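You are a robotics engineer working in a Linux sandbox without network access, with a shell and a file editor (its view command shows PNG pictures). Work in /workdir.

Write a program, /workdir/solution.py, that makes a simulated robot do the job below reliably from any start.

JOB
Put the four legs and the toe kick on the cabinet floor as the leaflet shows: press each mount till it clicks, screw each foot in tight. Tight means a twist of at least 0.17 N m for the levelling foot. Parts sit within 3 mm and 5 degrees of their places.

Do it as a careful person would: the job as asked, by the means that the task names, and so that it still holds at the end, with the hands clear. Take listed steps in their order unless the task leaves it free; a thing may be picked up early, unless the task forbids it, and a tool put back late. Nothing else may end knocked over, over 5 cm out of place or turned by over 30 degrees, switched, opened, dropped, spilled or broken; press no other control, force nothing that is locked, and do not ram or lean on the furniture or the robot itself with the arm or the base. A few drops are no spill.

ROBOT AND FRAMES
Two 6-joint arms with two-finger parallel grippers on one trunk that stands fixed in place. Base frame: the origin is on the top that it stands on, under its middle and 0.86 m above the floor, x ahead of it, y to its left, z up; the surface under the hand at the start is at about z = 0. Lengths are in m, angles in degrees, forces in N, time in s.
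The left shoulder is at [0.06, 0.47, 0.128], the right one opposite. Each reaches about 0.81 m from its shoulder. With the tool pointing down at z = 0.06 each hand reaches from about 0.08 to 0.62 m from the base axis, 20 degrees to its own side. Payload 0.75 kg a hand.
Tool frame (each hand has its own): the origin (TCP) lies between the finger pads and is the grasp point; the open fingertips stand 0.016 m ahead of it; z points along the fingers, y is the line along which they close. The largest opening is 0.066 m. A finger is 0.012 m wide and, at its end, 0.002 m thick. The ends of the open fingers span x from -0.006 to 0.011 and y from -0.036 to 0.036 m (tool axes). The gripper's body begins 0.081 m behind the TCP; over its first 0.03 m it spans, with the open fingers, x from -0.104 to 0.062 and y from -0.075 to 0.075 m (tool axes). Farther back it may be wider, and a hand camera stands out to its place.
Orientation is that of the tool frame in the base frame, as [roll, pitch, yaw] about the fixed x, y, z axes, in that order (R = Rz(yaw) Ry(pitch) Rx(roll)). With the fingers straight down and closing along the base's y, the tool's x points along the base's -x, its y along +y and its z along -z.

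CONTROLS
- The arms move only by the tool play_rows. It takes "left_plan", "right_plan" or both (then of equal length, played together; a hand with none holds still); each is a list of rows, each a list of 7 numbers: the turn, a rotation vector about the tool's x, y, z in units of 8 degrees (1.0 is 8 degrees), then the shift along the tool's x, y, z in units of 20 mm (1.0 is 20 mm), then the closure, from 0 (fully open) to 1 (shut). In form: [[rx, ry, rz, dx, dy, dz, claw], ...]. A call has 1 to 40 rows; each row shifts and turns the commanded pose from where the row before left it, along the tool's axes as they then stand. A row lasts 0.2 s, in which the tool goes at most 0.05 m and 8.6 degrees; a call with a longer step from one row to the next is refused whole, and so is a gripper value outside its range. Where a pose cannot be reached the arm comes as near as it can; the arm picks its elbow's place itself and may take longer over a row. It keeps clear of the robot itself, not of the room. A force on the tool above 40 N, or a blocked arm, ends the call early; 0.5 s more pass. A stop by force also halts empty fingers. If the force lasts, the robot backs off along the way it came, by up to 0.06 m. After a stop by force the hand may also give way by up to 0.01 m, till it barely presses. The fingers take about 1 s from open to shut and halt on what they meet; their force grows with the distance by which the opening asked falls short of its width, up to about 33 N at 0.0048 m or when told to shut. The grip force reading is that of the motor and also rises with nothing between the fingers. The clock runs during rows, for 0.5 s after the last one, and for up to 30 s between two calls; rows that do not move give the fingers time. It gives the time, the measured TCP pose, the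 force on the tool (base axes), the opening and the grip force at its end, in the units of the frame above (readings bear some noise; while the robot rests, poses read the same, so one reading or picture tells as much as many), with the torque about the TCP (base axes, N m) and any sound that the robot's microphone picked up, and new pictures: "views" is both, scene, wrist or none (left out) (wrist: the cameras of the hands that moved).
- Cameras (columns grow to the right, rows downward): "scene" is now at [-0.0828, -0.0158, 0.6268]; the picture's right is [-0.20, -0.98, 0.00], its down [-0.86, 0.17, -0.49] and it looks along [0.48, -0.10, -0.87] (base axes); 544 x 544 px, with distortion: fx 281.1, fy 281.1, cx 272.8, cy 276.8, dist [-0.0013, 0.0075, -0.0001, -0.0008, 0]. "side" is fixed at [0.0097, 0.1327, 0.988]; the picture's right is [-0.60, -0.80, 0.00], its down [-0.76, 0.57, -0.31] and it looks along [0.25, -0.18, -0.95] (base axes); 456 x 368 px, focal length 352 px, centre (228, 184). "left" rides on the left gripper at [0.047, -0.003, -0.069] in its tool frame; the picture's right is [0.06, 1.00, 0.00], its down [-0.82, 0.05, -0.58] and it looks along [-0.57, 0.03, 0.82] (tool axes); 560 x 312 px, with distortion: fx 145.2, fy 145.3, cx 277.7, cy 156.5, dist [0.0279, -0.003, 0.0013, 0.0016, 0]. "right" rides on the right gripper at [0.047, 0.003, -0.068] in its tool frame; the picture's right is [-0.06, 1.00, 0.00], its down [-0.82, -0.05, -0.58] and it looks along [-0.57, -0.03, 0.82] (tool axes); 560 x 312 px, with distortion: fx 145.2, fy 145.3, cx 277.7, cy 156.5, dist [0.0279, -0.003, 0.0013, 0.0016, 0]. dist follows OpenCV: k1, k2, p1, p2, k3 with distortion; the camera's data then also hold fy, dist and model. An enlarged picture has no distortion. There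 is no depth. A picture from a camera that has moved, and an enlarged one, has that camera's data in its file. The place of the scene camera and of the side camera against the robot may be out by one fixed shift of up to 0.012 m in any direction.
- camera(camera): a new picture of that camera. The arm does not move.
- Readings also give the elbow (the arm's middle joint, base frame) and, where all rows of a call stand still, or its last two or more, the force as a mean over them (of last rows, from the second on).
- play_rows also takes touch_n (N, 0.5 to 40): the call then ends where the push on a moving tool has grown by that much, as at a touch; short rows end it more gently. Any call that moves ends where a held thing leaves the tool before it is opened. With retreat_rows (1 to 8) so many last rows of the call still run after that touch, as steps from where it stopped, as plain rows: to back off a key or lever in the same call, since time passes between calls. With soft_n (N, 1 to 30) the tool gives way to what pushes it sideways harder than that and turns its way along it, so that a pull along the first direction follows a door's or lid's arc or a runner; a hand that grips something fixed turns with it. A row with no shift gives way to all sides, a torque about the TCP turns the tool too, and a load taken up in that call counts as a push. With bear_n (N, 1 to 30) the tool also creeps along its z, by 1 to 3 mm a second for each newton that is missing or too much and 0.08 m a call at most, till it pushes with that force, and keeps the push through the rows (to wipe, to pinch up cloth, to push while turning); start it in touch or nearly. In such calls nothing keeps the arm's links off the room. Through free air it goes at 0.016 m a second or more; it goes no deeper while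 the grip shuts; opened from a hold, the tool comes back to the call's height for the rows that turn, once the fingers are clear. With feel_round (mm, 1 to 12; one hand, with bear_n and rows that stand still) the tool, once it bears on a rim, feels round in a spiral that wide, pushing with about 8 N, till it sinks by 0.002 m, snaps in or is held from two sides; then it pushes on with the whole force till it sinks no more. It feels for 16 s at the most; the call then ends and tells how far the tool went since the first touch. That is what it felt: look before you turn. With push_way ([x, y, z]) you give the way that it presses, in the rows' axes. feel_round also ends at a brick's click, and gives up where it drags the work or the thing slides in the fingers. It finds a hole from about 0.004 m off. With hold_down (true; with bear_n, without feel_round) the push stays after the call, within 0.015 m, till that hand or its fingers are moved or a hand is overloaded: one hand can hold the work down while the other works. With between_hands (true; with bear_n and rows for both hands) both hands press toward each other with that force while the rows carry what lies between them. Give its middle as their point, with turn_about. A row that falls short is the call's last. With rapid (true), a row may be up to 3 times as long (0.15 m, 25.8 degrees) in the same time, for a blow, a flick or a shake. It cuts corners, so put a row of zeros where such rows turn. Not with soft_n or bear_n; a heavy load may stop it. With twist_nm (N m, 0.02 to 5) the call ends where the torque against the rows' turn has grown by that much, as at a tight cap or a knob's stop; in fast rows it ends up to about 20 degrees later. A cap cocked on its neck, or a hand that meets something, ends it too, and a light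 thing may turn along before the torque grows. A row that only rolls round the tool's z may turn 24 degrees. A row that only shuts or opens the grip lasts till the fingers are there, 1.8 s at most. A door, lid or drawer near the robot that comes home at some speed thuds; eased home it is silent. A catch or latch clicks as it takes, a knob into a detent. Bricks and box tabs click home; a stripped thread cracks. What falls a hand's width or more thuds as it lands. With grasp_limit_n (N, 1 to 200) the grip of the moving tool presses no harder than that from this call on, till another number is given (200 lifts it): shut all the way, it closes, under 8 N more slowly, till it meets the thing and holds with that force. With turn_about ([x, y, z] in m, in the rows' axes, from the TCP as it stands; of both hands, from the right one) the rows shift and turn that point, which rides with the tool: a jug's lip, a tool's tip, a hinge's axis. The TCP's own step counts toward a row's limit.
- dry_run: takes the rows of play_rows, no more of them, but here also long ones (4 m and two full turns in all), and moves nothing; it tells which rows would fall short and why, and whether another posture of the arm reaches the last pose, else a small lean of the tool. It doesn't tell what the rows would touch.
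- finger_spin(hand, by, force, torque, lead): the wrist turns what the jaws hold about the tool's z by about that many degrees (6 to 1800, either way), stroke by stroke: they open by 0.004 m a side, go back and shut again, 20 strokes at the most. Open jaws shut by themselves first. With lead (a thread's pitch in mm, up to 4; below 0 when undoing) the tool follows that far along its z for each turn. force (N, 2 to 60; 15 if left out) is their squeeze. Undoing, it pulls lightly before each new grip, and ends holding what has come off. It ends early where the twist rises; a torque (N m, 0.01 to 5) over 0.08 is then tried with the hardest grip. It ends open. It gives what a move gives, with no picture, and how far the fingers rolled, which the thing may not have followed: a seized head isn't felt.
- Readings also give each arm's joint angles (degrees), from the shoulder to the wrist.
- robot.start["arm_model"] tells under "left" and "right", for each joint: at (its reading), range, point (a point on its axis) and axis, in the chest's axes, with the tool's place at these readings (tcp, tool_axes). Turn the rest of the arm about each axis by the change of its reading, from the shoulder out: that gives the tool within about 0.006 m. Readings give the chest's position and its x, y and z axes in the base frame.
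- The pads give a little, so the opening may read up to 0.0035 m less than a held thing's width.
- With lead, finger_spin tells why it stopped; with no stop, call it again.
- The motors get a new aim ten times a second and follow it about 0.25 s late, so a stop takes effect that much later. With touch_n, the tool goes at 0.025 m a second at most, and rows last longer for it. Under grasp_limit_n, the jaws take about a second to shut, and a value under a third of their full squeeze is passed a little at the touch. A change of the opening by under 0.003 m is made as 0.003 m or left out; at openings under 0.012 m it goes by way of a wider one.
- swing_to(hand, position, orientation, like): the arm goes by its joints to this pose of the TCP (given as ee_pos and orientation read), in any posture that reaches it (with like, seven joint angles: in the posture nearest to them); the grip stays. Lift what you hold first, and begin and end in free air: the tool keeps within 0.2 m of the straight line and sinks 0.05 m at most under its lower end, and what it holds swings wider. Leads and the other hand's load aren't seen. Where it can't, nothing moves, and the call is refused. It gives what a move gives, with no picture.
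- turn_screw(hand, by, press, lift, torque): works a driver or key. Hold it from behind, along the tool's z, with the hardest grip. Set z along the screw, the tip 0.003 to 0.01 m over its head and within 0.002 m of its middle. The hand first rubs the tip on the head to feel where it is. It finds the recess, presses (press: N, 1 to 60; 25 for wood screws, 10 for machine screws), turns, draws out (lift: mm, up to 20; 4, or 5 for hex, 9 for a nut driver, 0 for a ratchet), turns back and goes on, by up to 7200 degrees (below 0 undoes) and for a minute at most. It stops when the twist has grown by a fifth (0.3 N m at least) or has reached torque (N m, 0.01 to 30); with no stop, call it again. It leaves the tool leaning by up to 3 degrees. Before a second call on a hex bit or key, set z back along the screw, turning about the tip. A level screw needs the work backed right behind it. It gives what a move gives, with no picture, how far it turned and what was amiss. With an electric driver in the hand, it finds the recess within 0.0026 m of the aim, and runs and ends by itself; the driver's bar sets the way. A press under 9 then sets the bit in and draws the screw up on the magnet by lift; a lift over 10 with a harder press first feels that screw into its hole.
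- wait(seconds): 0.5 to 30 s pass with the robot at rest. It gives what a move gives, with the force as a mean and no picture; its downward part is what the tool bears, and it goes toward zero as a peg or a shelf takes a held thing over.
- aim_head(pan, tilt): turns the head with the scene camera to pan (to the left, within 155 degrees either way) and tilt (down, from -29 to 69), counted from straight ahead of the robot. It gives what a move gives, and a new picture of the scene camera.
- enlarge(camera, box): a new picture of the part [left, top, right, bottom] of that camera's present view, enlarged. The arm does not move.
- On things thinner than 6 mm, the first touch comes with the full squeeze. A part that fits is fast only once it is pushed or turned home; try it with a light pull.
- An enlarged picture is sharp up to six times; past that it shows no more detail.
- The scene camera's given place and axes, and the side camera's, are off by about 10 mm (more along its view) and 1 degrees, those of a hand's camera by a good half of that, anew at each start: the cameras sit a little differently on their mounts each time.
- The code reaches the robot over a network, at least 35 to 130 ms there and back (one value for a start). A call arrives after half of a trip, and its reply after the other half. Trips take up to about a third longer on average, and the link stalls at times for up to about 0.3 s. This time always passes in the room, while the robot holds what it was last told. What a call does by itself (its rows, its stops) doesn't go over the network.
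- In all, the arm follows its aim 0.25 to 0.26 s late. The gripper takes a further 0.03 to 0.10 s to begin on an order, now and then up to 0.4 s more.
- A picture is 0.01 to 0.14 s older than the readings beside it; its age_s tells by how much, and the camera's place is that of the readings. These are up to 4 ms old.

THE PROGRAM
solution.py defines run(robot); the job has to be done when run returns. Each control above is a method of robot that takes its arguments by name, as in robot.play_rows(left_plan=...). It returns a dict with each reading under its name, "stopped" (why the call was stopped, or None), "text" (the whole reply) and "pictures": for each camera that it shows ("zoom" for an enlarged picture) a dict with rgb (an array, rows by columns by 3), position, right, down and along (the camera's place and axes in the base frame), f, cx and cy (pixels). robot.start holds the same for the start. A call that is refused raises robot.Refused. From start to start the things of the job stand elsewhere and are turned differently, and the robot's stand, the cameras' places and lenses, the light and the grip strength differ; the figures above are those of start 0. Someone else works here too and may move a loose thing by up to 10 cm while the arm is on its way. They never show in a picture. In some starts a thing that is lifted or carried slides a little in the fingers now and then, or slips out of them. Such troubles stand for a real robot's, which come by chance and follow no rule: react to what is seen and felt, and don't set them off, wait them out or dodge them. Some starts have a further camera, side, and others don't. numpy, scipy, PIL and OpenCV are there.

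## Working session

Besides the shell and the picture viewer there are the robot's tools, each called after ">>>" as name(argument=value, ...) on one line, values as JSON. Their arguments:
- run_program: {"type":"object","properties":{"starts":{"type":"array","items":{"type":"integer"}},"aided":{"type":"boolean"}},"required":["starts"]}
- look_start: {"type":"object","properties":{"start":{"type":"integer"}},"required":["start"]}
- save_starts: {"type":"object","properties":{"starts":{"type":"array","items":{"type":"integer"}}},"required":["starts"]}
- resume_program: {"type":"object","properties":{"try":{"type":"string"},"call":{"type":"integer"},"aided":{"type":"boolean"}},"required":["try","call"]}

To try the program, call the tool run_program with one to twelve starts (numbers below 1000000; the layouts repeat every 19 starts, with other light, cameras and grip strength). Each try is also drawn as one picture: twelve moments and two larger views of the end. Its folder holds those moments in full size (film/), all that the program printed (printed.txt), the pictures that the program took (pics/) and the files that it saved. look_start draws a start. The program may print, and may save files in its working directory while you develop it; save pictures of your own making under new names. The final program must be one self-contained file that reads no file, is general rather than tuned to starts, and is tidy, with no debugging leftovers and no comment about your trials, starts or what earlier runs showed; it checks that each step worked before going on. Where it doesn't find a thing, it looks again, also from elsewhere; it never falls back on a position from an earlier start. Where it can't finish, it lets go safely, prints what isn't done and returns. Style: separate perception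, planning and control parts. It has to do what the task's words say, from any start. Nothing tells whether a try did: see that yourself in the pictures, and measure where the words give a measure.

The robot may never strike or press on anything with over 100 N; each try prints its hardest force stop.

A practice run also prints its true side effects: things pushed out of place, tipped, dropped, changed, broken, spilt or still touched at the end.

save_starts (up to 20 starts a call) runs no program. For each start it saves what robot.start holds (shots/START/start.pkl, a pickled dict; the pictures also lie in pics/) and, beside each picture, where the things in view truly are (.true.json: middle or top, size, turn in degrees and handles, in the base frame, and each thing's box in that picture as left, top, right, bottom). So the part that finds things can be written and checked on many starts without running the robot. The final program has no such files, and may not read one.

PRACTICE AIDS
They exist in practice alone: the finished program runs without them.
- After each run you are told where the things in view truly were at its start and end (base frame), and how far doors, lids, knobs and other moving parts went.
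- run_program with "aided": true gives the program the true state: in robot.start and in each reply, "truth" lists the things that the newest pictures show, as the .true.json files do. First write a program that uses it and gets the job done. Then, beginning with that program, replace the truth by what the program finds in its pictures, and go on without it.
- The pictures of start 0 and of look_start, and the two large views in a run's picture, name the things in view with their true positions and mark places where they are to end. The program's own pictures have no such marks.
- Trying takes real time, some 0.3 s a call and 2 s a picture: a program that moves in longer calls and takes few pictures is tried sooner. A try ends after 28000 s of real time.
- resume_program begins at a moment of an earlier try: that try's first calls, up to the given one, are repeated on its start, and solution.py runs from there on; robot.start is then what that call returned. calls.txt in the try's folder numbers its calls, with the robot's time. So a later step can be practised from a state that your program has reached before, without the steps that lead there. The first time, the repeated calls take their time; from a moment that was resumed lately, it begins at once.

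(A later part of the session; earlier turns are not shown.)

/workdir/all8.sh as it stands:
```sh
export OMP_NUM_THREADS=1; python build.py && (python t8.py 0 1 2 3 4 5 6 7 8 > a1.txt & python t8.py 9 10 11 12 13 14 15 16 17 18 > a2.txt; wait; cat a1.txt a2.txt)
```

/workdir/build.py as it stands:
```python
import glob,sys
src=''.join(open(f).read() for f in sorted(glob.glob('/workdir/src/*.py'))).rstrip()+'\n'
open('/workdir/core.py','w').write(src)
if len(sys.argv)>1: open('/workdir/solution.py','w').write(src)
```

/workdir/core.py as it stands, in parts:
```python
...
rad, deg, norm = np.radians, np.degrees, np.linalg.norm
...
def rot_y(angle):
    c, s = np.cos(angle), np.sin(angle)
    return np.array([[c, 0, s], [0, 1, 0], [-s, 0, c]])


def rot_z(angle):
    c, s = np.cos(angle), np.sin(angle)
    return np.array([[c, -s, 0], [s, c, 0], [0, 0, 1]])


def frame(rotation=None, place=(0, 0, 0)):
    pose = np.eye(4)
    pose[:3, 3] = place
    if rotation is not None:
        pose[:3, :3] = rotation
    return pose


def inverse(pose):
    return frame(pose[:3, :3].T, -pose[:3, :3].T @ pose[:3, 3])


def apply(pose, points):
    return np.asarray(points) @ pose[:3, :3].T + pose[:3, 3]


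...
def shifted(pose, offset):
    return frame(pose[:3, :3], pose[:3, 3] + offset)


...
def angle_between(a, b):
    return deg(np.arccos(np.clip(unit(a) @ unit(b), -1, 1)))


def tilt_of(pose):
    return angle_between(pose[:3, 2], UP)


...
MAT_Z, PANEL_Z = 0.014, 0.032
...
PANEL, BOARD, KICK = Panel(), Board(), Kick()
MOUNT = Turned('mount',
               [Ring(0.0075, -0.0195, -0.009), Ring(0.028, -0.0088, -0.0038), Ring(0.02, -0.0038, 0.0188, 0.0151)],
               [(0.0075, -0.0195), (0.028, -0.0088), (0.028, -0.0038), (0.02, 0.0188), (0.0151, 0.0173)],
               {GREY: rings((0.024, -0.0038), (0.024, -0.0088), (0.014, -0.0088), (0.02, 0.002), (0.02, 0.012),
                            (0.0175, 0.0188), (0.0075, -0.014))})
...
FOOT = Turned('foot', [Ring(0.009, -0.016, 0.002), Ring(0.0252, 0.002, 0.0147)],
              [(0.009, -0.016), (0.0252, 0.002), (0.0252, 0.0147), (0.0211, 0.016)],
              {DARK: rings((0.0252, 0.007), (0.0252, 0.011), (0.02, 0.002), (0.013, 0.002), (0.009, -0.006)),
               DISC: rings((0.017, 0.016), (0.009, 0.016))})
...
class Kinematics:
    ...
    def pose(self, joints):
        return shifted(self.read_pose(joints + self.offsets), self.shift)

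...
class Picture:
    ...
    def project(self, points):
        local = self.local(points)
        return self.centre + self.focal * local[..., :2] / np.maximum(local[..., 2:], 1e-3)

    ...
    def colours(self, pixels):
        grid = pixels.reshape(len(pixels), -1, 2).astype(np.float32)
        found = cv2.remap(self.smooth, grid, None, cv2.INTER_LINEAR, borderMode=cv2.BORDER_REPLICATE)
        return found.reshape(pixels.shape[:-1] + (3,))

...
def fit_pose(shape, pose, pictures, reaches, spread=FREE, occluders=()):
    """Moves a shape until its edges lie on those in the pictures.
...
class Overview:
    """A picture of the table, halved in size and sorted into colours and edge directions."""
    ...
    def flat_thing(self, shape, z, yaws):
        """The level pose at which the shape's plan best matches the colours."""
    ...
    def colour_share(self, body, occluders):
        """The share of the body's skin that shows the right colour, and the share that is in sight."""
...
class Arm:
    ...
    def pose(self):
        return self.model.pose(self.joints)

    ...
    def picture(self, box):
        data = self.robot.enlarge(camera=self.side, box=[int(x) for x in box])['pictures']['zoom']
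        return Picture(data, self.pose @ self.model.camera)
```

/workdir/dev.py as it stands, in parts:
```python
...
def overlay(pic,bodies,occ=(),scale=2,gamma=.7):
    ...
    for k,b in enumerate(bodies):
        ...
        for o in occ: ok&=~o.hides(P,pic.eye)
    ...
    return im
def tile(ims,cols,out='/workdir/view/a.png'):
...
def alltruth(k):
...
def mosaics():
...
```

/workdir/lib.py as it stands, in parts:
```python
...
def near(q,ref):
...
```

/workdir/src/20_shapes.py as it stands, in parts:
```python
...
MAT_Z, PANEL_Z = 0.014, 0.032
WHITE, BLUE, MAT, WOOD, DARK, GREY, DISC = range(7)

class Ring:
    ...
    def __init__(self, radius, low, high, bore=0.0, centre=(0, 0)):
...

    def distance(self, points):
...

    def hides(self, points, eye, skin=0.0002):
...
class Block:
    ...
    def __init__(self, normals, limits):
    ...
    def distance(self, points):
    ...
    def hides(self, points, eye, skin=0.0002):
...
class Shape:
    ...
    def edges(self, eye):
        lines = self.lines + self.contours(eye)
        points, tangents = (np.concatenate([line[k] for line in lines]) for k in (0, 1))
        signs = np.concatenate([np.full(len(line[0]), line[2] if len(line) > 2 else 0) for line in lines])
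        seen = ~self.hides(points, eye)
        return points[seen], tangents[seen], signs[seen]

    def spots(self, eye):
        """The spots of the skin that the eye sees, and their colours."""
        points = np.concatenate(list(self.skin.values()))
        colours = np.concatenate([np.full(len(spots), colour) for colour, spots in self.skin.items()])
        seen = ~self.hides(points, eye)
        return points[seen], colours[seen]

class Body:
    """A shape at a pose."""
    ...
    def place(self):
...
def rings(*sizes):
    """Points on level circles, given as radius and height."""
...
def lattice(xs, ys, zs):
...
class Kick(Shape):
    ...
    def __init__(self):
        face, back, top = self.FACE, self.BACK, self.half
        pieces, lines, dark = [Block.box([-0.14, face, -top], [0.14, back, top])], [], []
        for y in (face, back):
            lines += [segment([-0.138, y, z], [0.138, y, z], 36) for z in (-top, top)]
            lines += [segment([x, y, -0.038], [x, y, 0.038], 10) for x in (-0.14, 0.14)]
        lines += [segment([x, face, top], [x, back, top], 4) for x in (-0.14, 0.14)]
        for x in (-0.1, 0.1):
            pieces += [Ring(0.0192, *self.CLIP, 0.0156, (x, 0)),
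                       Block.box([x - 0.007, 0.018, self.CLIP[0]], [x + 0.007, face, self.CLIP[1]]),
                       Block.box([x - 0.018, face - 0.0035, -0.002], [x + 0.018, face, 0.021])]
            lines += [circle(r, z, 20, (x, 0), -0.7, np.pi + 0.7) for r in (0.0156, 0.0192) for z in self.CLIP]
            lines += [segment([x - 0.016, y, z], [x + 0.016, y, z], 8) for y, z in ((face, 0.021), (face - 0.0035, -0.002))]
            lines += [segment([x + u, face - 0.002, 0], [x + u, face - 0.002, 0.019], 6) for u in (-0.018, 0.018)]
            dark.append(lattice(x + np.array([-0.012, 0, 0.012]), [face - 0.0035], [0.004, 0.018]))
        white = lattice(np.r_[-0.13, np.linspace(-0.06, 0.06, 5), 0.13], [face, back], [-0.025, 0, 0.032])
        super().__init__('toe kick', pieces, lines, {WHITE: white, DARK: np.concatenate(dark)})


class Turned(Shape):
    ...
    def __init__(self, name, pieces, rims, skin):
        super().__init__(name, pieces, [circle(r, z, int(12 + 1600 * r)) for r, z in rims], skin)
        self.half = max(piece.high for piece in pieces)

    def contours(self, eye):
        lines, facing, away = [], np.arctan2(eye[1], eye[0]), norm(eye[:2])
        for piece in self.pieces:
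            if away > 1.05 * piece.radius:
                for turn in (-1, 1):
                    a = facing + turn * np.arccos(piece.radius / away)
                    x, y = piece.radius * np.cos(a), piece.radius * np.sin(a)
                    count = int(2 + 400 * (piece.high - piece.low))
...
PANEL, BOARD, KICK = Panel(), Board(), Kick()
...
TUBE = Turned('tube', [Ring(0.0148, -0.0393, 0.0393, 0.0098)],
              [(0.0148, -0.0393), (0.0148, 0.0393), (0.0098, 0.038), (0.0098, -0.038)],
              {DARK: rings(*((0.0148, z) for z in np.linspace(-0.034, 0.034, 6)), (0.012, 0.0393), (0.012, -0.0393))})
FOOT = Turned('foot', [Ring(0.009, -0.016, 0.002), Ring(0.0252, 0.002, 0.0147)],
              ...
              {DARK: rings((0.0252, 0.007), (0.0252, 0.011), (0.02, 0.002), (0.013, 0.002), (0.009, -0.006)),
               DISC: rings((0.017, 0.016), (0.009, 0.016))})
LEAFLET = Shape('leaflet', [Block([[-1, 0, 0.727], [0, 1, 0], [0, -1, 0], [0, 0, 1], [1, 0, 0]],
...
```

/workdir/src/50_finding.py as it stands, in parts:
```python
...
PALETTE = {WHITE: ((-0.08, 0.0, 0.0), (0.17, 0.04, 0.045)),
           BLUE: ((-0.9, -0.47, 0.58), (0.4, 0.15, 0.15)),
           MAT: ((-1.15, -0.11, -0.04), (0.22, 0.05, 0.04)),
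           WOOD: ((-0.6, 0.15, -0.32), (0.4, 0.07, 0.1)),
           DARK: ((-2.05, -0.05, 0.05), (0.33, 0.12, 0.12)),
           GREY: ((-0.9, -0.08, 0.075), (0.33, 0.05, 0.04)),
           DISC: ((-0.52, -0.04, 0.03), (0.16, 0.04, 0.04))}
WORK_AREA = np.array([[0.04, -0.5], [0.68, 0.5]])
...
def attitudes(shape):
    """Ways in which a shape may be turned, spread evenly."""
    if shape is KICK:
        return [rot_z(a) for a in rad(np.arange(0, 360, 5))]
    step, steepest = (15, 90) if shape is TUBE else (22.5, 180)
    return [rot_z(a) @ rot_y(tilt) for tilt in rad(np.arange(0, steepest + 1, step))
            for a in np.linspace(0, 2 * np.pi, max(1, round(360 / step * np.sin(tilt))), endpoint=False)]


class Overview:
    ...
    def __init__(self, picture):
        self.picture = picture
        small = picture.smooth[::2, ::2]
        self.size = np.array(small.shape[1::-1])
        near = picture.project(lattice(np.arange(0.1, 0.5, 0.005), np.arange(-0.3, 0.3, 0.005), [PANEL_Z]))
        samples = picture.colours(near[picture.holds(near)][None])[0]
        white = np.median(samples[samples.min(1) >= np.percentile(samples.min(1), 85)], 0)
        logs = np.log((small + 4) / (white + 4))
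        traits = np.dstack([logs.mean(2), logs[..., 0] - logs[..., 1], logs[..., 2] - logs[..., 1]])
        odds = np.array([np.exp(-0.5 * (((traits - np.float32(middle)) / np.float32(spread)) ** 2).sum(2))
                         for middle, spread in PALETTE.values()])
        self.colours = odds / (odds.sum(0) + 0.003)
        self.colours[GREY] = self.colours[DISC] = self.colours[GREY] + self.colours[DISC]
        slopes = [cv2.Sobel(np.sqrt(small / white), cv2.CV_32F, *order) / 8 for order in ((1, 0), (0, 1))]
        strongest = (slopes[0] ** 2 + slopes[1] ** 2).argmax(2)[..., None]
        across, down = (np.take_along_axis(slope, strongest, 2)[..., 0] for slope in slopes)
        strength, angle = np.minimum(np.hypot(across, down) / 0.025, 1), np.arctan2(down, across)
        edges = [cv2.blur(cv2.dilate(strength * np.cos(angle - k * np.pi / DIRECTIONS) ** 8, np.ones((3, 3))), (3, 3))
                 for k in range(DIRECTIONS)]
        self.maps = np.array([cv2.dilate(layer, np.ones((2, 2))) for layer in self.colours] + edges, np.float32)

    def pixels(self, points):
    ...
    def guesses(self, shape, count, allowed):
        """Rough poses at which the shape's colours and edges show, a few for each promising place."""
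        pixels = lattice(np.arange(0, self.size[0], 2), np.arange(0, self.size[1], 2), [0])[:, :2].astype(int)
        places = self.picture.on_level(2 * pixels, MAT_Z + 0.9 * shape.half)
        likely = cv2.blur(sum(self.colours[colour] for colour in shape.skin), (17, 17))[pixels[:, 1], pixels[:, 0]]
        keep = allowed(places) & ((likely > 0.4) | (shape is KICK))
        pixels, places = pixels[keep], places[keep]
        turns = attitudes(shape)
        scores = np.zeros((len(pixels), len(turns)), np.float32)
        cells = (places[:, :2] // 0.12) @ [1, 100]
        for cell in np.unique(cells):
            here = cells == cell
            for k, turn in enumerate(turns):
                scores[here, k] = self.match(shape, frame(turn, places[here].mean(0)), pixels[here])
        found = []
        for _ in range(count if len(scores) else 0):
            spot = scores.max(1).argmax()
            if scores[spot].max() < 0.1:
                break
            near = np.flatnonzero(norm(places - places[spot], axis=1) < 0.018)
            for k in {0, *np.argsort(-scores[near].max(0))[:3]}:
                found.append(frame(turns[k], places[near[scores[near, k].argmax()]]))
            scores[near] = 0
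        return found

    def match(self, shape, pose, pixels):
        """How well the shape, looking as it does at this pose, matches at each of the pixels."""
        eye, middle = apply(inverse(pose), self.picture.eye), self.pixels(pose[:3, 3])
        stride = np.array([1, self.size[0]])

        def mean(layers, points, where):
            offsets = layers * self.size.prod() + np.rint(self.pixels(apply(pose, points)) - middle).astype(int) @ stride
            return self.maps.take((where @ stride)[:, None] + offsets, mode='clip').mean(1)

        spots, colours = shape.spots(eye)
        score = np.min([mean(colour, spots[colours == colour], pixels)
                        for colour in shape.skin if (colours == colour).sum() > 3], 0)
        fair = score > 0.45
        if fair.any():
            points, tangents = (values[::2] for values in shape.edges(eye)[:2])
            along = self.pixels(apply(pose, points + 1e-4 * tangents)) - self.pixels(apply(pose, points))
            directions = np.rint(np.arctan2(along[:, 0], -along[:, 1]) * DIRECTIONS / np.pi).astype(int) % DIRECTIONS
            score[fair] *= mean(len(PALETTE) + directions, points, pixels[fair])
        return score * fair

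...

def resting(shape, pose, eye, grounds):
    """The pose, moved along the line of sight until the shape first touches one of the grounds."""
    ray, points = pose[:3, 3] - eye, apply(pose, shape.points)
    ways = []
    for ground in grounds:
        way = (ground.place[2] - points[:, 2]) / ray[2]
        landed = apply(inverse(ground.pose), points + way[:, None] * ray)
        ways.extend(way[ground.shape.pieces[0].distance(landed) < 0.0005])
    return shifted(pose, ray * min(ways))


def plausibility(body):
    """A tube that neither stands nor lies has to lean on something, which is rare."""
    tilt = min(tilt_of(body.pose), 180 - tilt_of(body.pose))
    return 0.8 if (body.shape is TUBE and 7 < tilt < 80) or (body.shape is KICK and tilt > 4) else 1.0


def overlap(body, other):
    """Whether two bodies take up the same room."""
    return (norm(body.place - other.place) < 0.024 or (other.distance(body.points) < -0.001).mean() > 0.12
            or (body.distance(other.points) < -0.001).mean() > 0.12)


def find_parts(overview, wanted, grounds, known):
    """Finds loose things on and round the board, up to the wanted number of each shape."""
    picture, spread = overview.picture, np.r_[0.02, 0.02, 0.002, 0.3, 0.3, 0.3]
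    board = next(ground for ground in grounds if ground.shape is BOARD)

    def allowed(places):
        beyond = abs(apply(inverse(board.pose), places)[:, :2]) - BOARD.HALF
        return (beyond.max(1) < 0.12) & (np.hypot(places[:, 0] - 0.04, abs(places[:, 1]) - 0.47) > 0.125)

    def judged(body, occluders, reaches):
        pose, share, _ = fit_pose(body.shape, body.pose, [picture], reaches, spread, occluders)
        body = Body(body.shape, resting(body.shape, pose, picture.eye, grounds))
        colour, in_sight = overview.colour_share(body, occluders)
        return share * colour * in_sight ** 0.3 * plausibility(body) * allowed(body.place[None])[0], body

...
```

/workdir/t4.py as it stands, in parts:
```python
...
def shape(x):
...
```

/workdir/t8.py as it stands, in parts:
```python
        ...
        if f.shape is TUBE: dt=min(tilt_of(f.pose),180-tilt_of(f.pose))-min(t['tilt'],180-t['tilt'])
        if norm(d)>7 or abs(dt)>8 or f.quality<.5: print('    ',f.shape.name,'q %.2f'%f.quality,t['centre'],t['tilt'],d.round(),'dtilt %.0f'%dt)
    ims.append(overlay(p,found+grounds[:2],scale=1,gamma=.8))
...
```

```bash
cd /workdir && export OMP_NUM_THREADS=1 && cat > t9.py <<'E'
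from dev import *
import cProfile,pstats
ims=[]
LUT=np.array([[255,255,255],[0,0,255],[0,140,60],[220,160,40],[0,0,0],[255,0,255],[0,0,0]])
cases={2:[(.512,-.04,.054)],9:[(.512,.06,.054)],13:[(.459,.019,.054),(.119,-.254,.015)],6:[(.452,.338,.017)],7:[(.37,.273,.054)],16:[(.408,-.216,.054),(.454,.234,.032)],18:[(.398,.337,.054)],8:[(.488,-.203,.031)]}
for k,p in mosaics():
    if k not in cases: continue
    O=Overview(p)
    C=np.einsum('kij,kc->ijc',O.colours[:6],LUT[:6]-128.)+128
    C=cv2.resize(C.clip(0,255).astype(np.uint8),None,fx=2,fy=2,interpolation=cv2.INTER_NEAREST)
    for c in cases[k]:
        u,v=p.project(np.array(c)).astype(int); w=200 if abs(c[1])<.1 else 80
        ims+= [cv2.resize(I[max(v-w*3//4,0):v+w*3//4,u-w:u+w],(400,300)) for I in (p.rgb,C)]
tile(ims,4)
E
python t9.py; python -m cProfile -s tottime t8.py 3 | head -22
```

```text
3 t 23.3 13 minq 0.54
     foot q 0.54 [0.519, -0.195, 0.021] 65 [-5.  2.  9.] dtilt -0
         6225682 function calls (6208554 primitive calls) in 26.101 seconds

   Ordered by: internal time

   ncalls  tottime  percall  cumtime  percall filename:lineno(function)
   487230    3.332    0.000    3.332    0.000 {method 'reduce' of 'numpy.ufunc' objects}
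    38530    2.823    0.000    5.808    0.000 core.py:122(hides)
        4    1.938    0.485   16.013    4.003 core.py:634(guesses)
      302    1.360    0.005    1.360    0.005 {filter2D}
       25    0.984    0.039    0.984    0.039 {method 'encode' of 'ImagingEncoder' objects}
    23776    0.967    0.000    1.844    0.000 core.py:148(hides)
   151413    0.953    0.000    2.075    0.000 _linalg.py:2623(norm)
    20056    0.769    0.000    2.702    0.000 core.py:664(mean)
    10752    0.641    0.000   13.506    0.001 core.py:659(match)
    47223    0.555    0.000    0.842    0.000 core.py:447(project)
    20691    0.549    0.000    0.549    0.000 {method 'take' of 'numpy.ndarray' objects}
    59156    0.493    0.000    0.508    0.000 core.py:45(apply)
       19    0.471    0.025    0.471    0.025 {GaussianBlur}
        1    0.462    0.462    0.677    0.677 core.py:589(__init__)
    88195    0.414    0.000    0.422    0.000 _methods.py:98(_clip)
```

View /workdir/view/a.png

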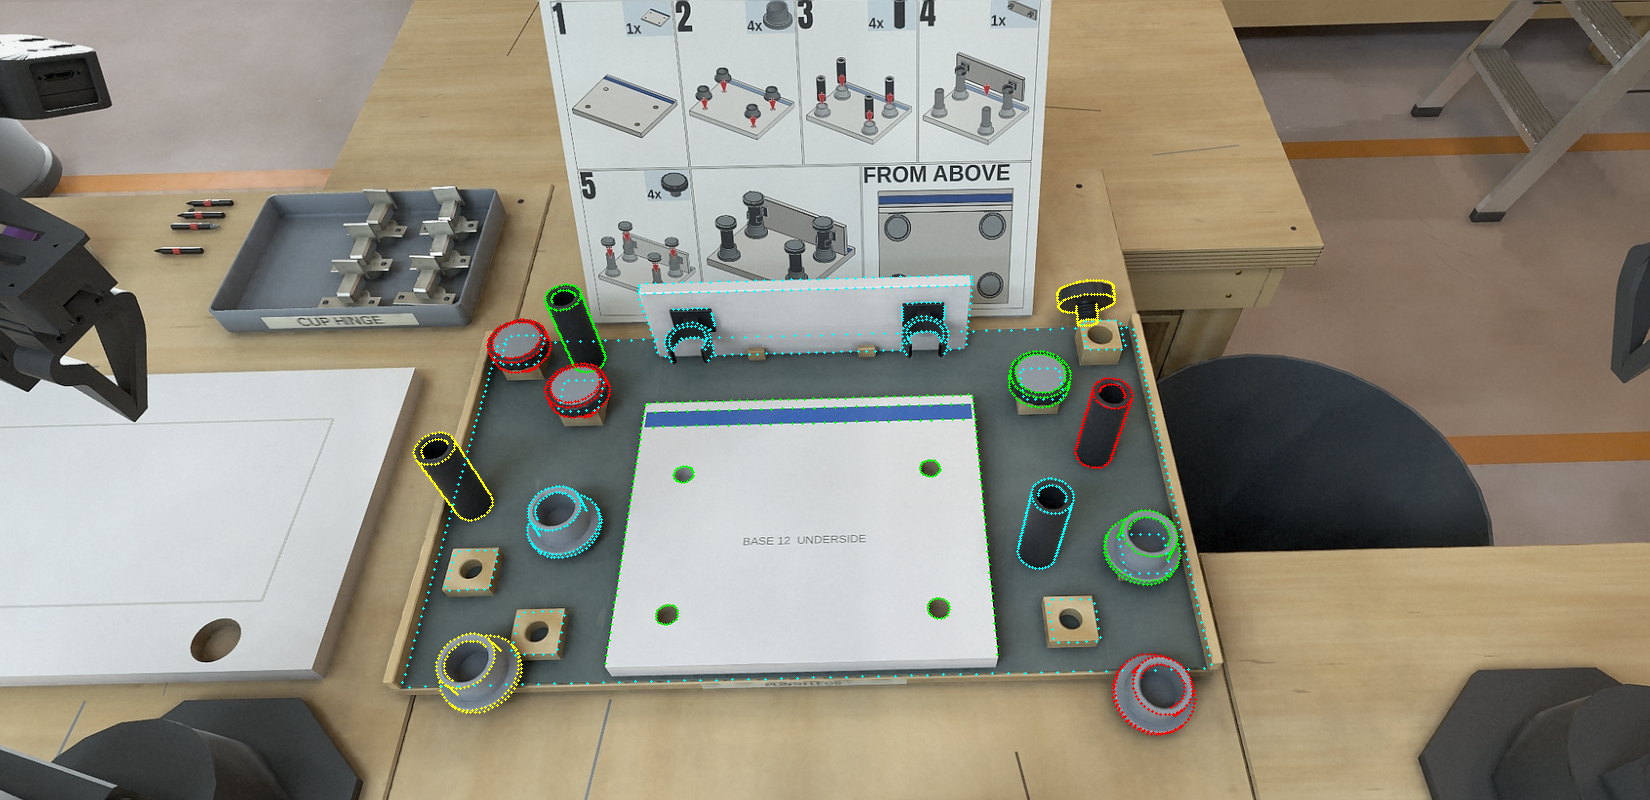

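```bash
cd /workdir && export OMP_NUM_THREADS=1 && python t9.py
```

```text
(no output)
```

View /workdir/view/a.png

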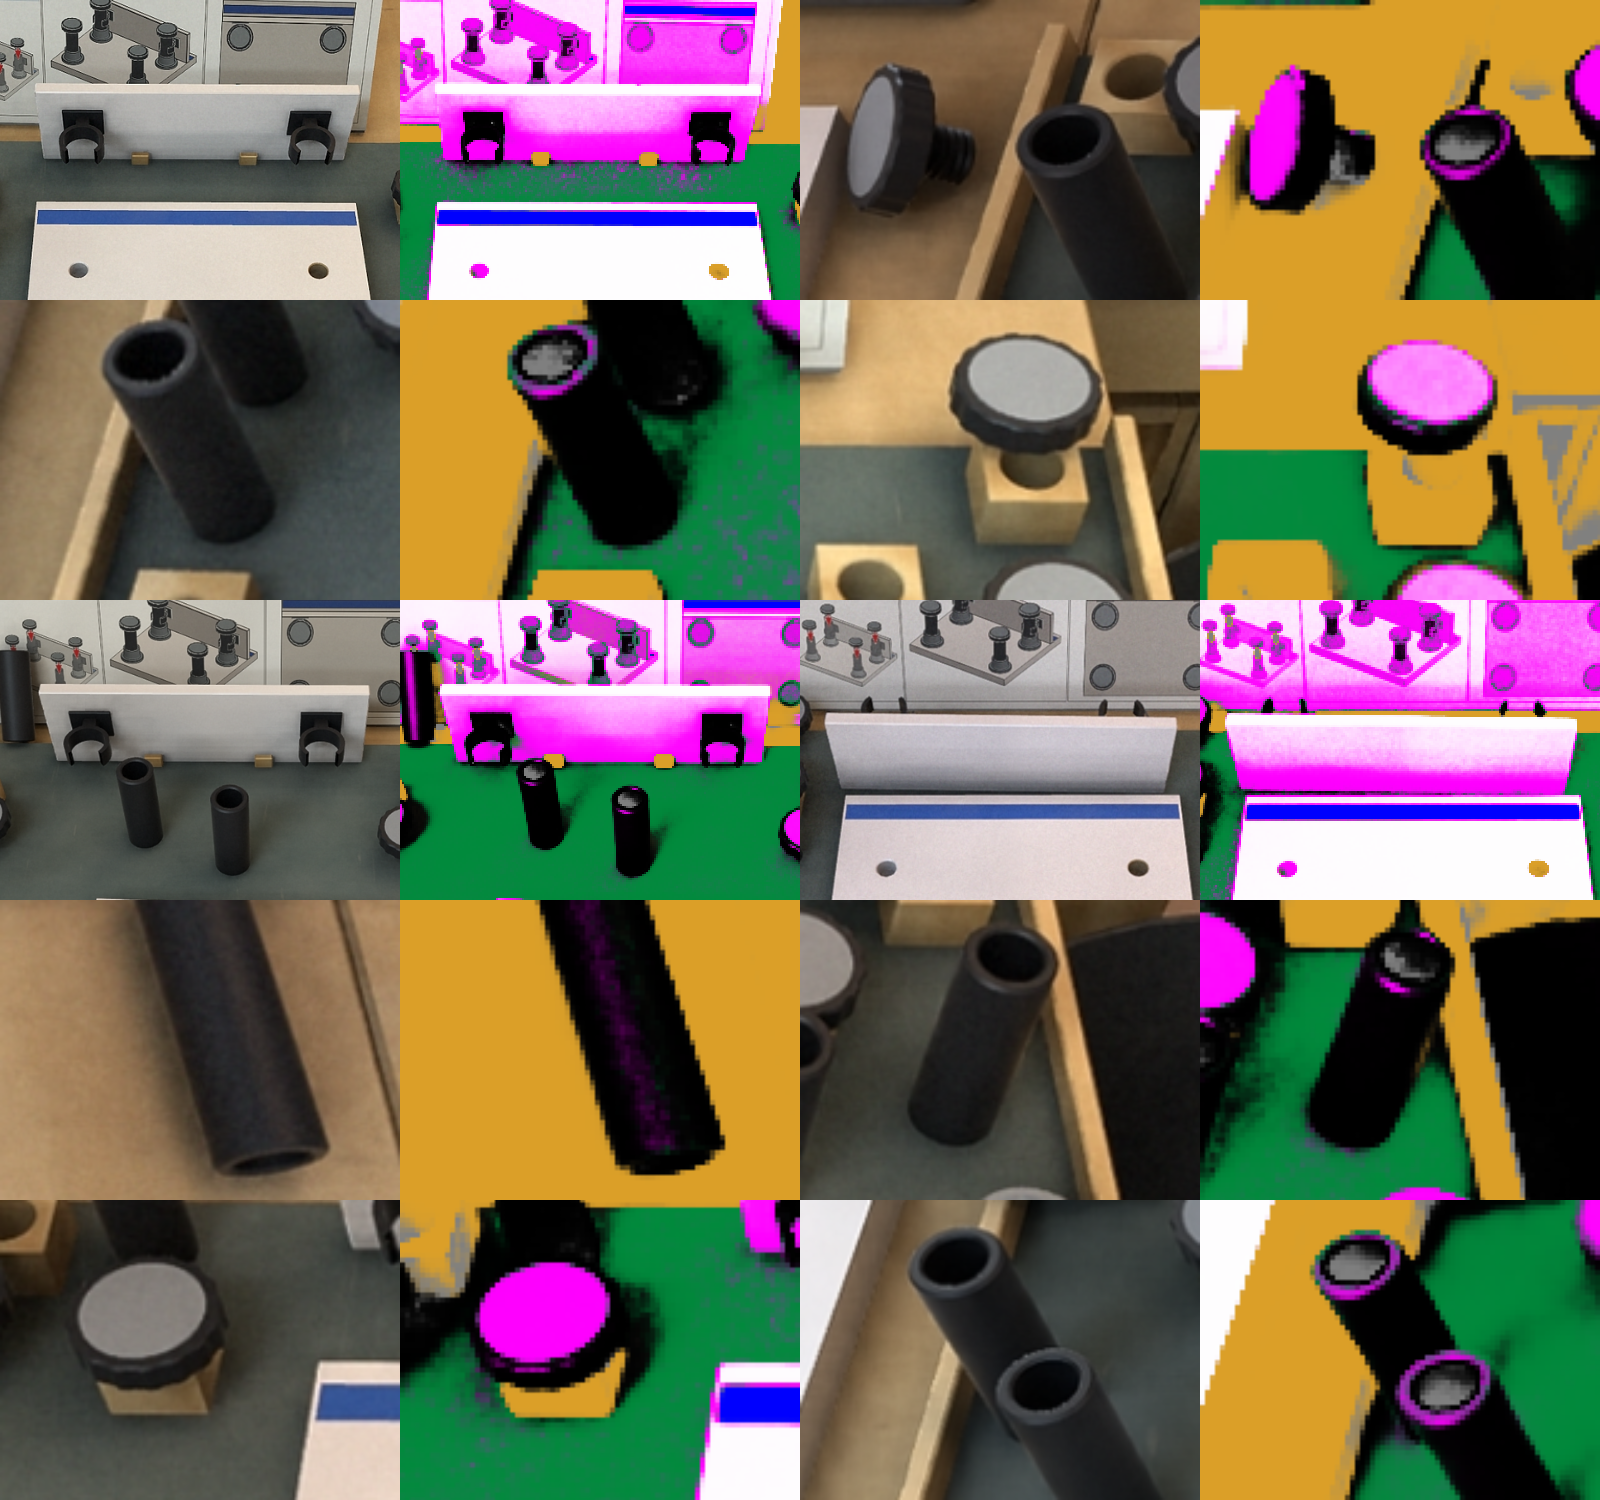

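```bash
cd /workdir && export OMP_NUM_THREADS=1 && python - <<'E'
s=open('src/20_shapes.py').read()
s=s.replace("WHITE, BLUE, MAT, WOOD, DARK, GREY, DISC = range(7)","WHITE, BLUE, MAT, WOOD, DARK, GREY, PALE, BLACK = range(8)")
s=s.replace("""        white = lattice(np.r_[-0.13, np.linspace(-0.06, 0.06, 5), 0.13], [face, back], [-0.025, 0, 0.032])
        super().__init__('toe kick', pieces, lines, {WHITE: white, DARK: np.concatenate(dark)})""",
"""        pale = lattice(np.r_[-0.13, np.linspace(-0.06, 0.06, 5), 0.13], [face, back], [-0.025, 0, 0.032])
        white = lattice(np.linspace(-0.13, 0.13, 9), [(face + back) / 2], [top])
        super().__init__('toe kick', pieces, lines, {PALE: pale, WHITE: white, DARK: np.concatenate(dark)})""")
s=s.replace("{DARK: rings(*((0.0148, z) for z in np.linspace(-0.034, 0.034, 6)), (0.012, 0.0393), (0.012, -0.0393))})","{DARK: rings(*((0.0148, z) for z in np.linspace(-0.032, 0.032, 6)), (0.004, 0.039), (0.004, -0.039))})")
s=s.replace("DISC: rings((0.017","GREY: rings((0.017")
open('src/20_shapes.py','w').write(s)
s=open('src/50_finding.py').read()
s=s.replace("           DISC: ((-0.52, -0.04, 0.03), (0.16, 0.04, 0.04))}","           PALE: ((-0.52, -0.03, 0.02), (0.2, 0.045, 0.05)),\n           BLACK: ((-3.0, 0.0, 0.0), (0.5, 0.2, 0.2))}")
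s=s.replace("        self.colours[GREY] = self.colours[DISC] = self.colours[GREY] + self.colours[DISC]\n","        self.colours[GREY] += self.colours[PALE]\n        self.colours[PALE] = self.colours[GREY] + self.colours[WHITE]\n        self.colours[DARK] += self.colours[BLACK]\n")
a=s.index("def plausibility"); b=s.index("def overlap")
s=s[:a]+'''def plausibility(body):
    """Most things stand upright, and a tube that neither stands nor lies needs something to lean on."""
    tilt = tilt_of(body.pose)
    if body.shape is TUBE:
        return 1.0 if abs(tilt - 90) > 83 else 0.85 if abs(tilt - 90) < 8 else 0.7
    return 1.0 if tilt < (4 if body.shape is KICK else 13) else 0.85


'''+s[b:]
s=s.replace("cells = (places[:, :2] // 0.12) @ [1, 100]","cells = (places[:, :2] // (0.1 if shape is KICK else 0.16)) @ [1, 100]")
open('src/50_finding.py','w').write(s)
E
sh all8.sh
```

```text
0 t 14.2 13 minq 0.53
     foot q 0.60 [0.419, 0.107, 0.032] 0 [-1. -1. -0.] dtilt 8
     foot q 0.54 [0.419, -0.287, 0.032] 0 [ 0.  0. -0.] dtilt 9
     mount q 0.53 [0.15, 0.121, 0.027] 50 [ 0. -1.  6.] dtilt 97
1 t 17.6 13 minq 0.69
2 t 14.9 13 minq 0.65
3 t 16.2 13 minq 0.48
     foot q 0.55 [0.419, -0.137, 0.032] 0 [-0.  1. -0.] dtilt 10
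     foot q 0.48 [0.519, -0.195, 0.021] 65 [-5.  2.  9.] dtilt -0
4 t 14.2 13 minq 0.44
     mount q 0.77 [0.167, -0.253, 0.034] 0 [-0.  1.  0.] dtilt 8
     foot q 0.53 [0.419, -0.187, 0.032] 0 [ 0.  0. -1.] dtilt 9
     foot q 0.44 [0.465, 0.33, 0.017] 49 [-2. -1.  2.] dtilt 3
5 t 17.9 13 minq 0.56
     foot q 0.64 [0.418, 0.207, 0.032] 0 [-2.  2. -1.] dtilt 9
6 t 17.4 13 minq 0.37
     foot q 0.55 [0.401, -0.193, 0.032] 0 [-1. -0. -1.] dtilt 10
     foot q 0.37 [0.452, 0.338, 0.017] 50 [163.  22.  12.] dtilt 71
7 t 17.1 13 minq 0.57
8 t 18.3 13 minq 0.47
     foot q 0.49 [0.488, -0.203, 0.031] 4 [1. 1. 0.] dtilt 3
     foot q 0.48 [0.415, 0.254, 0.032] 0 [-2.  2.  0.] dtilt 12
     foot q 0.47 [0.385, -0.198, 0.03] 0 [-1.  2.  2.] dtilt 8
9 t 13.7 13 minq 0.38
     tube q 0.47 [0.584, 0.24, 0.042] 41 [-14.  -3.  10.] dtilt 7
     foot q 0.38 [0.499, 0.386, 0.017] 50 [-1.  1.  1.] dtilt 1
10 t 11.8 13 minq 0.49
     foot q 0.57 [0.469, 0.257, 0.032] 0 [ 6.  3. -0.] dtilt 10
     foot q 0.52 [0.569, 0.312, 0.023] 72 [-3. -4.  6.] dtilt -3
     foot q 0.49 [0.523, -0.198, 0.032] 0 [ 2. -3. -1.] dtilt 6
11 t 13.2 13 minq 0.54
12 t 12.7 13 minq 0.48
     foot q 0.56 [0.512, -0.252, 0.022] 67 [-7.  0.  7.] dtilt -3
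     foot q 0.48 [0.412, -0.184, 0.032] 0 [-0. -1. -1.] dtilt 10
13 t 16.5 13 minq 0.59
     toe kick q 0.75 [0.459, 0.019, 0.054] 0 [-21.  -1.  18.] dtilt 1
     foot q 0.60 [0.419, -0.187, 0.032] 0 [ 1. -0. -1.] dtilt 9
     foot q 0.59 [0.419, 0.207, 0.032] 0 [ 1. -0. -1.] dtilt 9
14 t 18.4 13 minq 0.56
     foot q 0.61 [0.425, 0.205, 0.032] 0 [-2.  0. -1.] dtilt 10
     foot q 0.56 [0.422, -0.189, 0.032] 0 [ 1.  1. -1.] dtilt 9
15 t 17.0 13 minq 0.50
     foot q 0.59 [0.419, 0.157, 0.032] 0 [-0. -1. -0.] dtilt 10
16 t 14.6 13 minq 0.49
     mount q 0.61 [0.22, 0.36, 0.024] 38 [-3. -5.  6.] dtilt -8
     foot q 0.49 [0.454, 0.234, 0.032] 0 [14.  6.  5.] dtilt 69
17 t 16.9 13 minq 0.56
     foot q 0.61 [0.469, -0.287, 0.032] 0 [ 6. -2. -0.] dtilt 11
     foot q 0.60 [0.469, 0.107, 0.032] 0 [ 6.  1. -0.] dtilt 10
18 t 16.9 13 minq 0.54
```

```bash
cd /workdir && export OMP_NUM_THREADS=1 && python - <<'E'
s=open('src/50_finding.py').read()
s=s.replace("""            for k in {0, *np.argsort(-scores[near].max(0))[:3]}:
                found.append(frame(turns[k], places[near[scores[near, k].argmax()]]))
""","""            merit = scores[near].max(0) * np.r_[1.5, np.ones(len(turns) - 1)]
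            for _ in range(4):
                k = merit.argmax()
                if merit[k] > 0.5 * scores[spot].max():
                    found.append(frame(turns[k], places[near[scores[near, k].argmax()]]))
                merit[axes @ axes[k] > 0.9] = 0
""")
s=s.replace("        turns = attitudes(shape)\n","        turns = attitudes(shape)\n        axes = np.array(turns)[:, :, 0 if shape is KICK else 2]\n")
s=s.replace("fair = score > 0.45","fair = score > 0.35")
a=s.index("def resting"); b=s.index("def plausibility")
s=s[:a]+'''def resting(shape, pose, eye, grounds):
    """The pose, moved along the line of sight to the nearest place where the shape rests on a ground."""
    ray, points = pose[:3, 3] - eye, apply(pose, shape.points)

    def depth(ground, ways):
        return ground.shape.pieces[0].distance(apply(inverse(ground.pose), points + ways[..., None] * ray))

    landings = []
    for ground in grounds:
        ways = (ground.place[2] - points[:, 2]) / ray[2]
        landings += sorted(ways[depth(ground, ways) < 0.0005])[:1]
    return shifted(pose, ray * min(landings, key=lambda way: abs(way) + sum(
        depth(ground, np.array(way)).min() < -0.005 for ground in grounds)))


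'''+s[b:]
s=s.replace("np.r_[0.02, 0.02, 0.002, 0.3, 0.3, 0.3]","np.r_[0.02, 0.02, 0.006, 0.3, 0.3, 0.3]")
open('src/50_finding.py','w').write(s)
E
sed -i 's/abs(dt)>8 or f.quality<.5/abs(dt)>13 or f.quality<.45/' t8.py; sh all8.sh
```

```text
0 t 13.8 13 minq 0.55
     mount q 0.56 [0.15, 0.121, 0.027] 50 [-0. -1.  6.] dtilt 97
     mount q 0.55 [0.205, -0.364, 0.034] 27 [-6.  5.  6.] dtilt 127
1 t 18.5 13 minq 0.63
2 t 15.7 13 minq 0.63
3 t 17.8 13 minq 0.45
     foot q 0.45 [0.519, -0.195, 0.021] 65 [-5.  2.  9.] dtilt -0
4 t 18.5 13 minq 0.44
     foot q 0.44 [0.465, 0.33, 0.017] 49 [-2. -1.  2.] dtilt 3
5 t 19.0 13 minq 0.56
6 t 18.8 13 minq 0.34
     foot q 0.34 [0.452, 0.338, 0.017] 50 [155.  28.  11.] dtilt 87
7 t 18.3 13 minq 0.56
     mount q 0.56 [0.257, 0.292, 0.034] 27 [-4. -3.  7.] dtilt 119
8 t 18.3 13 minq 0.48
9 t 13.2 13 minq 0.39
     mount q 0.57 [0.406, -0.207, 0.034] 27 [-6.  3.  6.] dtilt 127
     tube q 0.49 [0.584, 0.24, 0.042] 41 [  1.   4. -10.] dtilt 44
     mount q 0.47 [0.351, 0.335, 0.034] 27 [ 1. -3.  0.] dtilt -21
     foot q 0.39 [0.499, 0.386, 0.017] 50 [-1.  1.  1.] dtilt 1
10 t 17.8 13 minq 0.46
     foot q 0.50 [0.569, 0.312, 0.023] 72 [-3. -4.  6.] dtilt -2
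11 t 17.2 13 minq 0.55
12 t 18.4 13 minq 0.46
     foot q 0.55 [0.512, -0.252, 0.022] 67 [-7.  1.  7.] dtilt -3
13 t 17.9 13 minq 0.56
14 t 19.1 13 minq 0.54
15 t 18.3 13 minq 0.48
     foot q 0.53 [0.491, -0.324, 0.033] 3 [38. 66. -8.] dtilt 87
     mount q 0.48 [0.276, 0.295, 0.02] 27 [-1. -1. -0.] dtilt -24
16 t 18.4 13 minq 0.55
17 t 19.9 13 minq 0.56
18 t 12.2 13 minq 0.56
```

```bash
cd /workdir && export OMP_NUM_THREADS=1 && python - <<'E'
s=open('src/20_shapes.py').read()
s=s.replace('''        seen = ~self.hides(points, eye)
        return points[seen], colours[seen]

''','''        seen = ~self.hides(points, eye)
        return points[seen], colours[seen]

    def sketch(self, pose, eye):
        """An equivalent pose, and the edges and spots that show from afar."""
        eye = apply(inverse(pose), eye)
        return pose, self.edges(eye), self.spots(eye)

''')
s=s.replace('''        self.half = max(piece.high for piece in pieces)

''','''        self.half = max(piece.high for piece in pieces)
        self.sketches = [(self.edges(eye), self.spots(eye))
                         for eye in (0.7 * rot_y(a)[:, 2] for a in rad(np.arange(0, 181, 5)))]

    def sketch(self, pose, eye):
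        eye = apply(inverse(pose), eye)
        return pose @ frame(rot_z(np.arctan2(eye[1], eye[0]))), *self.sketches[round(angle_between(eye, UP) / 5)]

''')
open('src/20_shapes.py','w').write(s)
s=open('src/50_finding.py').read()
s=s.replace("""        eye, middle = apply(inverse(pose), self.picture.eye), self.pixels(pose[:3, 3])
        stride = np.array([1, self.size[0]])
""","""        pose, edges, (spots, colours) = shape.sketch(pose, self.picture.eye)
        middle, stride = self.pixels(pose[:3, 3]), np.array([1, self.size[0]])
""")
s=s.replace("        spots, colours = shape.spots(eye)\n        score","        score")
s=s.replace("for values in shape.edges(eye)[:2])","for values in edges[:2])")
s=s.replace("step, steepest = (15, 90) if shape is TUBE else (22.5, 180)","step, steepest = 15, 90 if shape is TUBE else 180")
s=s.replace("keep = allowed(places) & ((likely > 0.4) | (shape is KICK))","keep = allowed(places) & (likely > (0.15 if shape is KICK else 0.4))")
s=s.replace("""            for _ in range(4):
                k = merit.argmax()
                if merit[k] > 0.5 * scores[spot].max():
                    found.append(frame(turns[k], places[near[scores[near, k].argmax()]]))
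                merit[axes @ axes[k] > 0.9] = 0
""","""            for _ in range(5):
                k = merit.argmax()
                if merit[k] > 0.6 * scores[spot].max():
                    found.append(frame(turns[k], places[near[scores[near, k].argmax()]]))
                merit *= 1 - 0.2 * (axes @ axes[k] > 0.85)
                merit[k] = 0
""")
s=s.replace("(0.1 if shape is KICK else 0.16)","0.15")
open('src/50_finding.py','w').write(s)
E
sh all8.sh;  python -m cProfile -s cumtime t8.py 3 | head -32 | cut -c1-130
```

```text
0 t 15.9 13 minq 0.57
     mount q 0.57 [0.205, -0.364, 0.034] 27 [-5.  2.  8.] dtilt 100
1 t 15.4 13 minq 0.68
     toe kick q 0.72 [0.462, -0.04, 0.054] 0 [40. -0.  2.] dtilt 1
2 t 13.5 13 minq 0.60
     mount q 0.60 [0.197, 0.159, 0.02] 27 [-3. -2.  6.] dtilt 126
3 t 16.5 13 minq 0.50
4 t 13.1 13 minq 0.55
5 t 16.7 13 minq 0.59
6 t 15.5 13 minq 0.40
     toe kick q 0.76 [0.45, 0.002, 0.054] 0 [45. -1.  1.] dtilt 1
     foot q 0.40 [0.506, -0.282, 0.017] 50 [-15.   5.  13.] dtilt 3
7 t 14.4 13 minq 0.52
8 t 15.1 13 minq 0.51
9 t 14.5 13 minq 0.42
     mount q 0.55 [0.406, -0.207, 0.034] 27 [-6.  3.  5.] dtilt 130
     tube q 0.49 [0.584, 0.24, 0.042] 41 [-14.  -3.  10.] dtilt 5
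     mount q 0.47 [0.351, 0.335, 0.034] 27 [ 1. -3.  0.] dtilt -21
     foot q 0.42 [0.499, 0.386, 0.017] 50 [-3. -2.  3.] dtilt 5
10 t 12.2 13 minq 0.48
     foot q 0.52 [0.569, 0.312, 0.023] 72 [-3. -4.  5.] dtilt -2
11 t 13.3 13 minq 0.54
12 t 16.2 13 minq 0.46
     foot q 0.57 [0.512, -0.252, 0.022] 67 [-6.  1.  7.] dtilt -3
13 t 15.8 13 minq 0.58
14 t 15.1 13 minq 0.56
15 t 13.4 13 minq 0.51
16 t 14.6 13 minq 0.63
17 t 14.8 13 minq 0.57
18 t 14.7 13 minq 0.56
3 t 13.0 13 minq 0.50
         5319929 function calls (5302807 primitive calls) in 15.019 seconds

   Ordered by: cumulative time

   ncalls  tottime  percall  cumtime  percall filename:lineno(function)
    530/1    0.005    0.000   15.019   15.019 {built-in method builtins.exec}
        1    0.006    0.006   15.019   15.019 t8.py:1(<module>)
        1    0.005    0.005   11.242   11.242 core.py:738(find_parts)
        4    1.030    0.258    8.290    2.072 core.py:649(guesses)
    13400    0.505    0.000    6.881    0.001 core.py:680(match)
     7709    0.048    0.000    3.161    0.000 core.py:165(hides)
     2304    0.008    0.000    2.731    0.001 core.py:186(sketch)
     3131    0.120    0.000    2.264    0.001 core.py:172(edges)
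    29841    0.642    0.000    2.235    0.000 core.py:685(mean)
      189    0.003    0.000    2.138    0.011 core.py:747(judged)
   360399    2.029    0.000    2.029    0.000 {method 'reduce' of 'numpy.ufunc' objects}
      191    0.187    0.001    1.969    0.010 core.py:529(fit_pose)
       72    0.003    0.000    1.637    0.023 __init__.py:1(<module>)
    24556    0.692    0.000    1.530    0.000 core.py:148(hides)
    15667    0.727    0.000    1.510    0.000 core.py:122(hides)
      815    0.013    0.000    1.234    0.002 {built-in method builtins.sum}
        2    0.020    0.010    1.218    0.609 core.py:632(flat_thing)
      453    0.002    0.000    1.151    0.003 core.py:642(<genexpr>)
      302    0.923    0.003    0.923    0.003 {filter2D}
    47031    0.033    0.000    0.901    0.000 {method 'mean' of 'numpy.ndarray' objects}
    47732    0.242    0.000    0.876    0.000 _methods.py:117(_mean)
     2604    0.034    0.000    0.867    0.000 core.py:179(spots)
    63370    0.107    0.000    0.748    0.000 core.py:625(pixels)
        1    0.001    0.001    0.741    0.741 dev.py:27(tile)
        1    0.000    0.000    0.739    0.739 Image.py:2592(save)
        1    0.000    0.000    0.726    0.726 PngImagePlugin.py:1328(_save)
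```

```bash
cd /workdir && export OMP_NUM_THREADS=1 && python - <<'E'
s=open('src/20_shapes.py').read()
s=s.replace("""        pale = lattice(np.r_[-0.13, np.linspace(-0.06, 0.06, 5), 0.13], [face, back], [-0.025, 0, 0.032])
""","""        pale = np.r_[lattice([-0.13, -0.06, 0, 0.06, 0.13], [face, back], [-0.025, 0.01, 0.032]),
                     lattice([-0.11, -0.09, 0.09, 0.11], [back], [0, 0.008, 0.016])]
""")
open('src/20_shapes.py','w').write(s)
s=open('src/50_finding.py').read()
s=s.replace("score[fair] *= mean(len(PALETTE) + directions, points, pixels[fair])","score[fair] *= mean(len(PALETTE) + directions, points, pixels[fair]) * (len(points) / 80) ** 0.3")
s=s.replace("pose, share, _ = fit_pose(body.shape, body.pose, [picture], reaches, spread, occluders)","pose, share, count = fit_pose(body.shape, body.pose, [picture], reaches, spread, occluders)")
s=s.replace("return share * colour * in_sight ** 0.3 * plausibility(body) * allowed(body.place[None])[0], body","return share * colour * (count / 120) ** 0.25 * plausibility(body) * allowed(body.place[None])[0], body")
open('src/50_finding.py','w').write(s)
E
sh all8.sh
```

```text
0 t 15.9 13 minq 0.53
     mount q 0.53 [0.205, -0.364, 0.034] 27 [-3.  4.  5.] dtilt 13
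1 t 16.8 13 minq 0.65
2 t 15.2 13 minq 0.58
     mount q 0.58 [0.197, 0.159, 0.02] 27 [-3. -2.  6.] dtilt 125
3 t 16.1 13 minq 0.47
4 t 13.6 13 minq 0.52
5 t 15.4 13 minq 0.55
6 t 15.3 13 minq 0.39
     foot q 0.39 [0.506, -0.282, 0.017] 50 [-15.   5.  13.] dtilt 3
7 t 15.8 13 minq 0.54
8 t 15.8 13 minq 0.49
9 t 16.1 13 minq 0.43
     mount q 0.52 [0.406, -0.207, 0.034] 27 [-6.  3.  5.] dtilt 130
     tube q 0.51 [0.441, 0.111, 0.054] 0 [ 20.   4. -22.] dtilt 86
     foot q 0.44 [0.436, 0.248, 0.031] 5 [162.  -1.  -7.] dtilt 75
     mount q 0.43 [0.351, 0.335, 0.034] 27 [ 1. -3.  0.] dtilt -21
10 t 16.4 13 minq 0.42
     foot q 0.50 [0.569, 0.312, 0.023] 72 [-3. -4.  6.] dtilt -3
     foot q 0.42 [0.523, -0.198, 0.032] 0 [ 1. -1. -1.] dtilt 5
11 t 16.0 13 minq 0.50
12 t 15.6 13 minq 0.42
     tube q 0.61 [0.485, 0.195, 0.054] 0 [ 25.   6. -24.] dtilt 88
     foot q 0.55 [0.512, -0.252, 0.022] 67 [-6.  1.  7.] dtilt -3
     foot q 0.42 [0.412, -0.184, 0.032] 0 [-1. -3. -1.] dtilt 13
13 t 14.5 13 minq 0.54
14 t 15.3 13 minq 0.55
15 t 16.2 13 minq 0.51
     foot q 0.51 [0.491, -0.324, 0.033] 3 [41. 65. -8.] dtilt 88
16 t 15.5 13 minq 0.59
17 t 15.0 13 minq 0.55
18 t 12.8 13 minq 0.53
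```

```bash
cd /workdir && export OMP_NUM_THREADS=1 && cat > t9.py <<'E'
from dev import *
ims=[]
LUT=np.array([[255,255,255],[0,0,255],[0,140,60],[220,160,40],[0,0,0],[255,0,255],[0,0,0]])
cases={2:[(.197,.159,.02)],9:[(.406,-.207,.034),(.351,.335,.034),(.441,.111,.054)],0:[(.205,-.364,.034)],12:[(.485,.195,.054)],15:[(.491,-.324,.033)],6:[(.506,-.282,.017)]}
for k,p in mosaics():
    if k not in cases: continue
    O=Overview(p); T=alltruth(k)
    G=O.flat_thing(PANEL,PANEL_Z,rad(np.arange(0,360,3)))
    F,sh,n=fit_pose(PANEL,G,[p],(.02,.012,.006,.003,.0015,.001),np.r_[[.03]*3,[.04]*3])
    t=[t for t in T if 'panel' in t['name']][0]; Tp=frame(rot_z(rad(t['yaw'])),np.r_[t['centre'][:2],.032]); p.pose=Tp@inverse(F)@p.pose
    C=np.einsum('kij,kc->ijc',O.colours[:6],LUT[:6]-128.)+128
    C=cv2.resize(C.clip(0,255).astype(np.uint8),None,fx=2,fy=2,interpolation=cv2.INTER_NEAREST)
    for c in cases[k]:
        t=min(T,key=lambda t:norm(np.array(t['centre'])-c)); S={'leg mount':MOUNT,'leg tube':TUBE,'levelling foot':FOOT}[t['name']]
        R=[]
        for a in range(0,360,20):
            P,sh,n=fit_pose(S,frame(rot_z(rad(a))@rot_y(rad(t['tilt'])),t['centre']),[p],(.004,.0025,.0015),np.r_[.004,.004,.002,.1,.1,.1]); R.append((sh,n,P))
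        sh,n,P=max(R,key=lambda r:r[0]); print(k,t['name'],'%.2f'%sh,n,np.round(O.colour_share(Body(S,P),[]),2),'%.0f'%tilt_of(P))
        u,v=p.project(np.array(c)).astype(int); w=66
        ov=overlay(p,[Body(S,P)],scale=3)
        ims+= [ov[(v-w)*3:(v+w)*3,(u-w)*3:(u+w)*3],cv2.resize(C[v-w:v+w,u-w:u+w],(6*w,6*w))]
tile(ims,4)
E
python t9.py
```

```text
0 leg mount 0.83 141 [0.99 1.  ] 27
2 leg mount 0.95 176 [0.91 1.  ] 28
6 levelling foot 0.70 104 [0.73 1.  ] 52
9 leg mount 0.86 143 [0.97 1.  ] 27
9 leg mount 0.79 129 [0.84 1.  ] 28
9 leg tube 0.93 127 [0.96 1.  ] 1
12 leg tube 0.90 122 [0.94 1.  ] 1
15 levelling foot 0.74 110 [0.83 1.  ] 2
```

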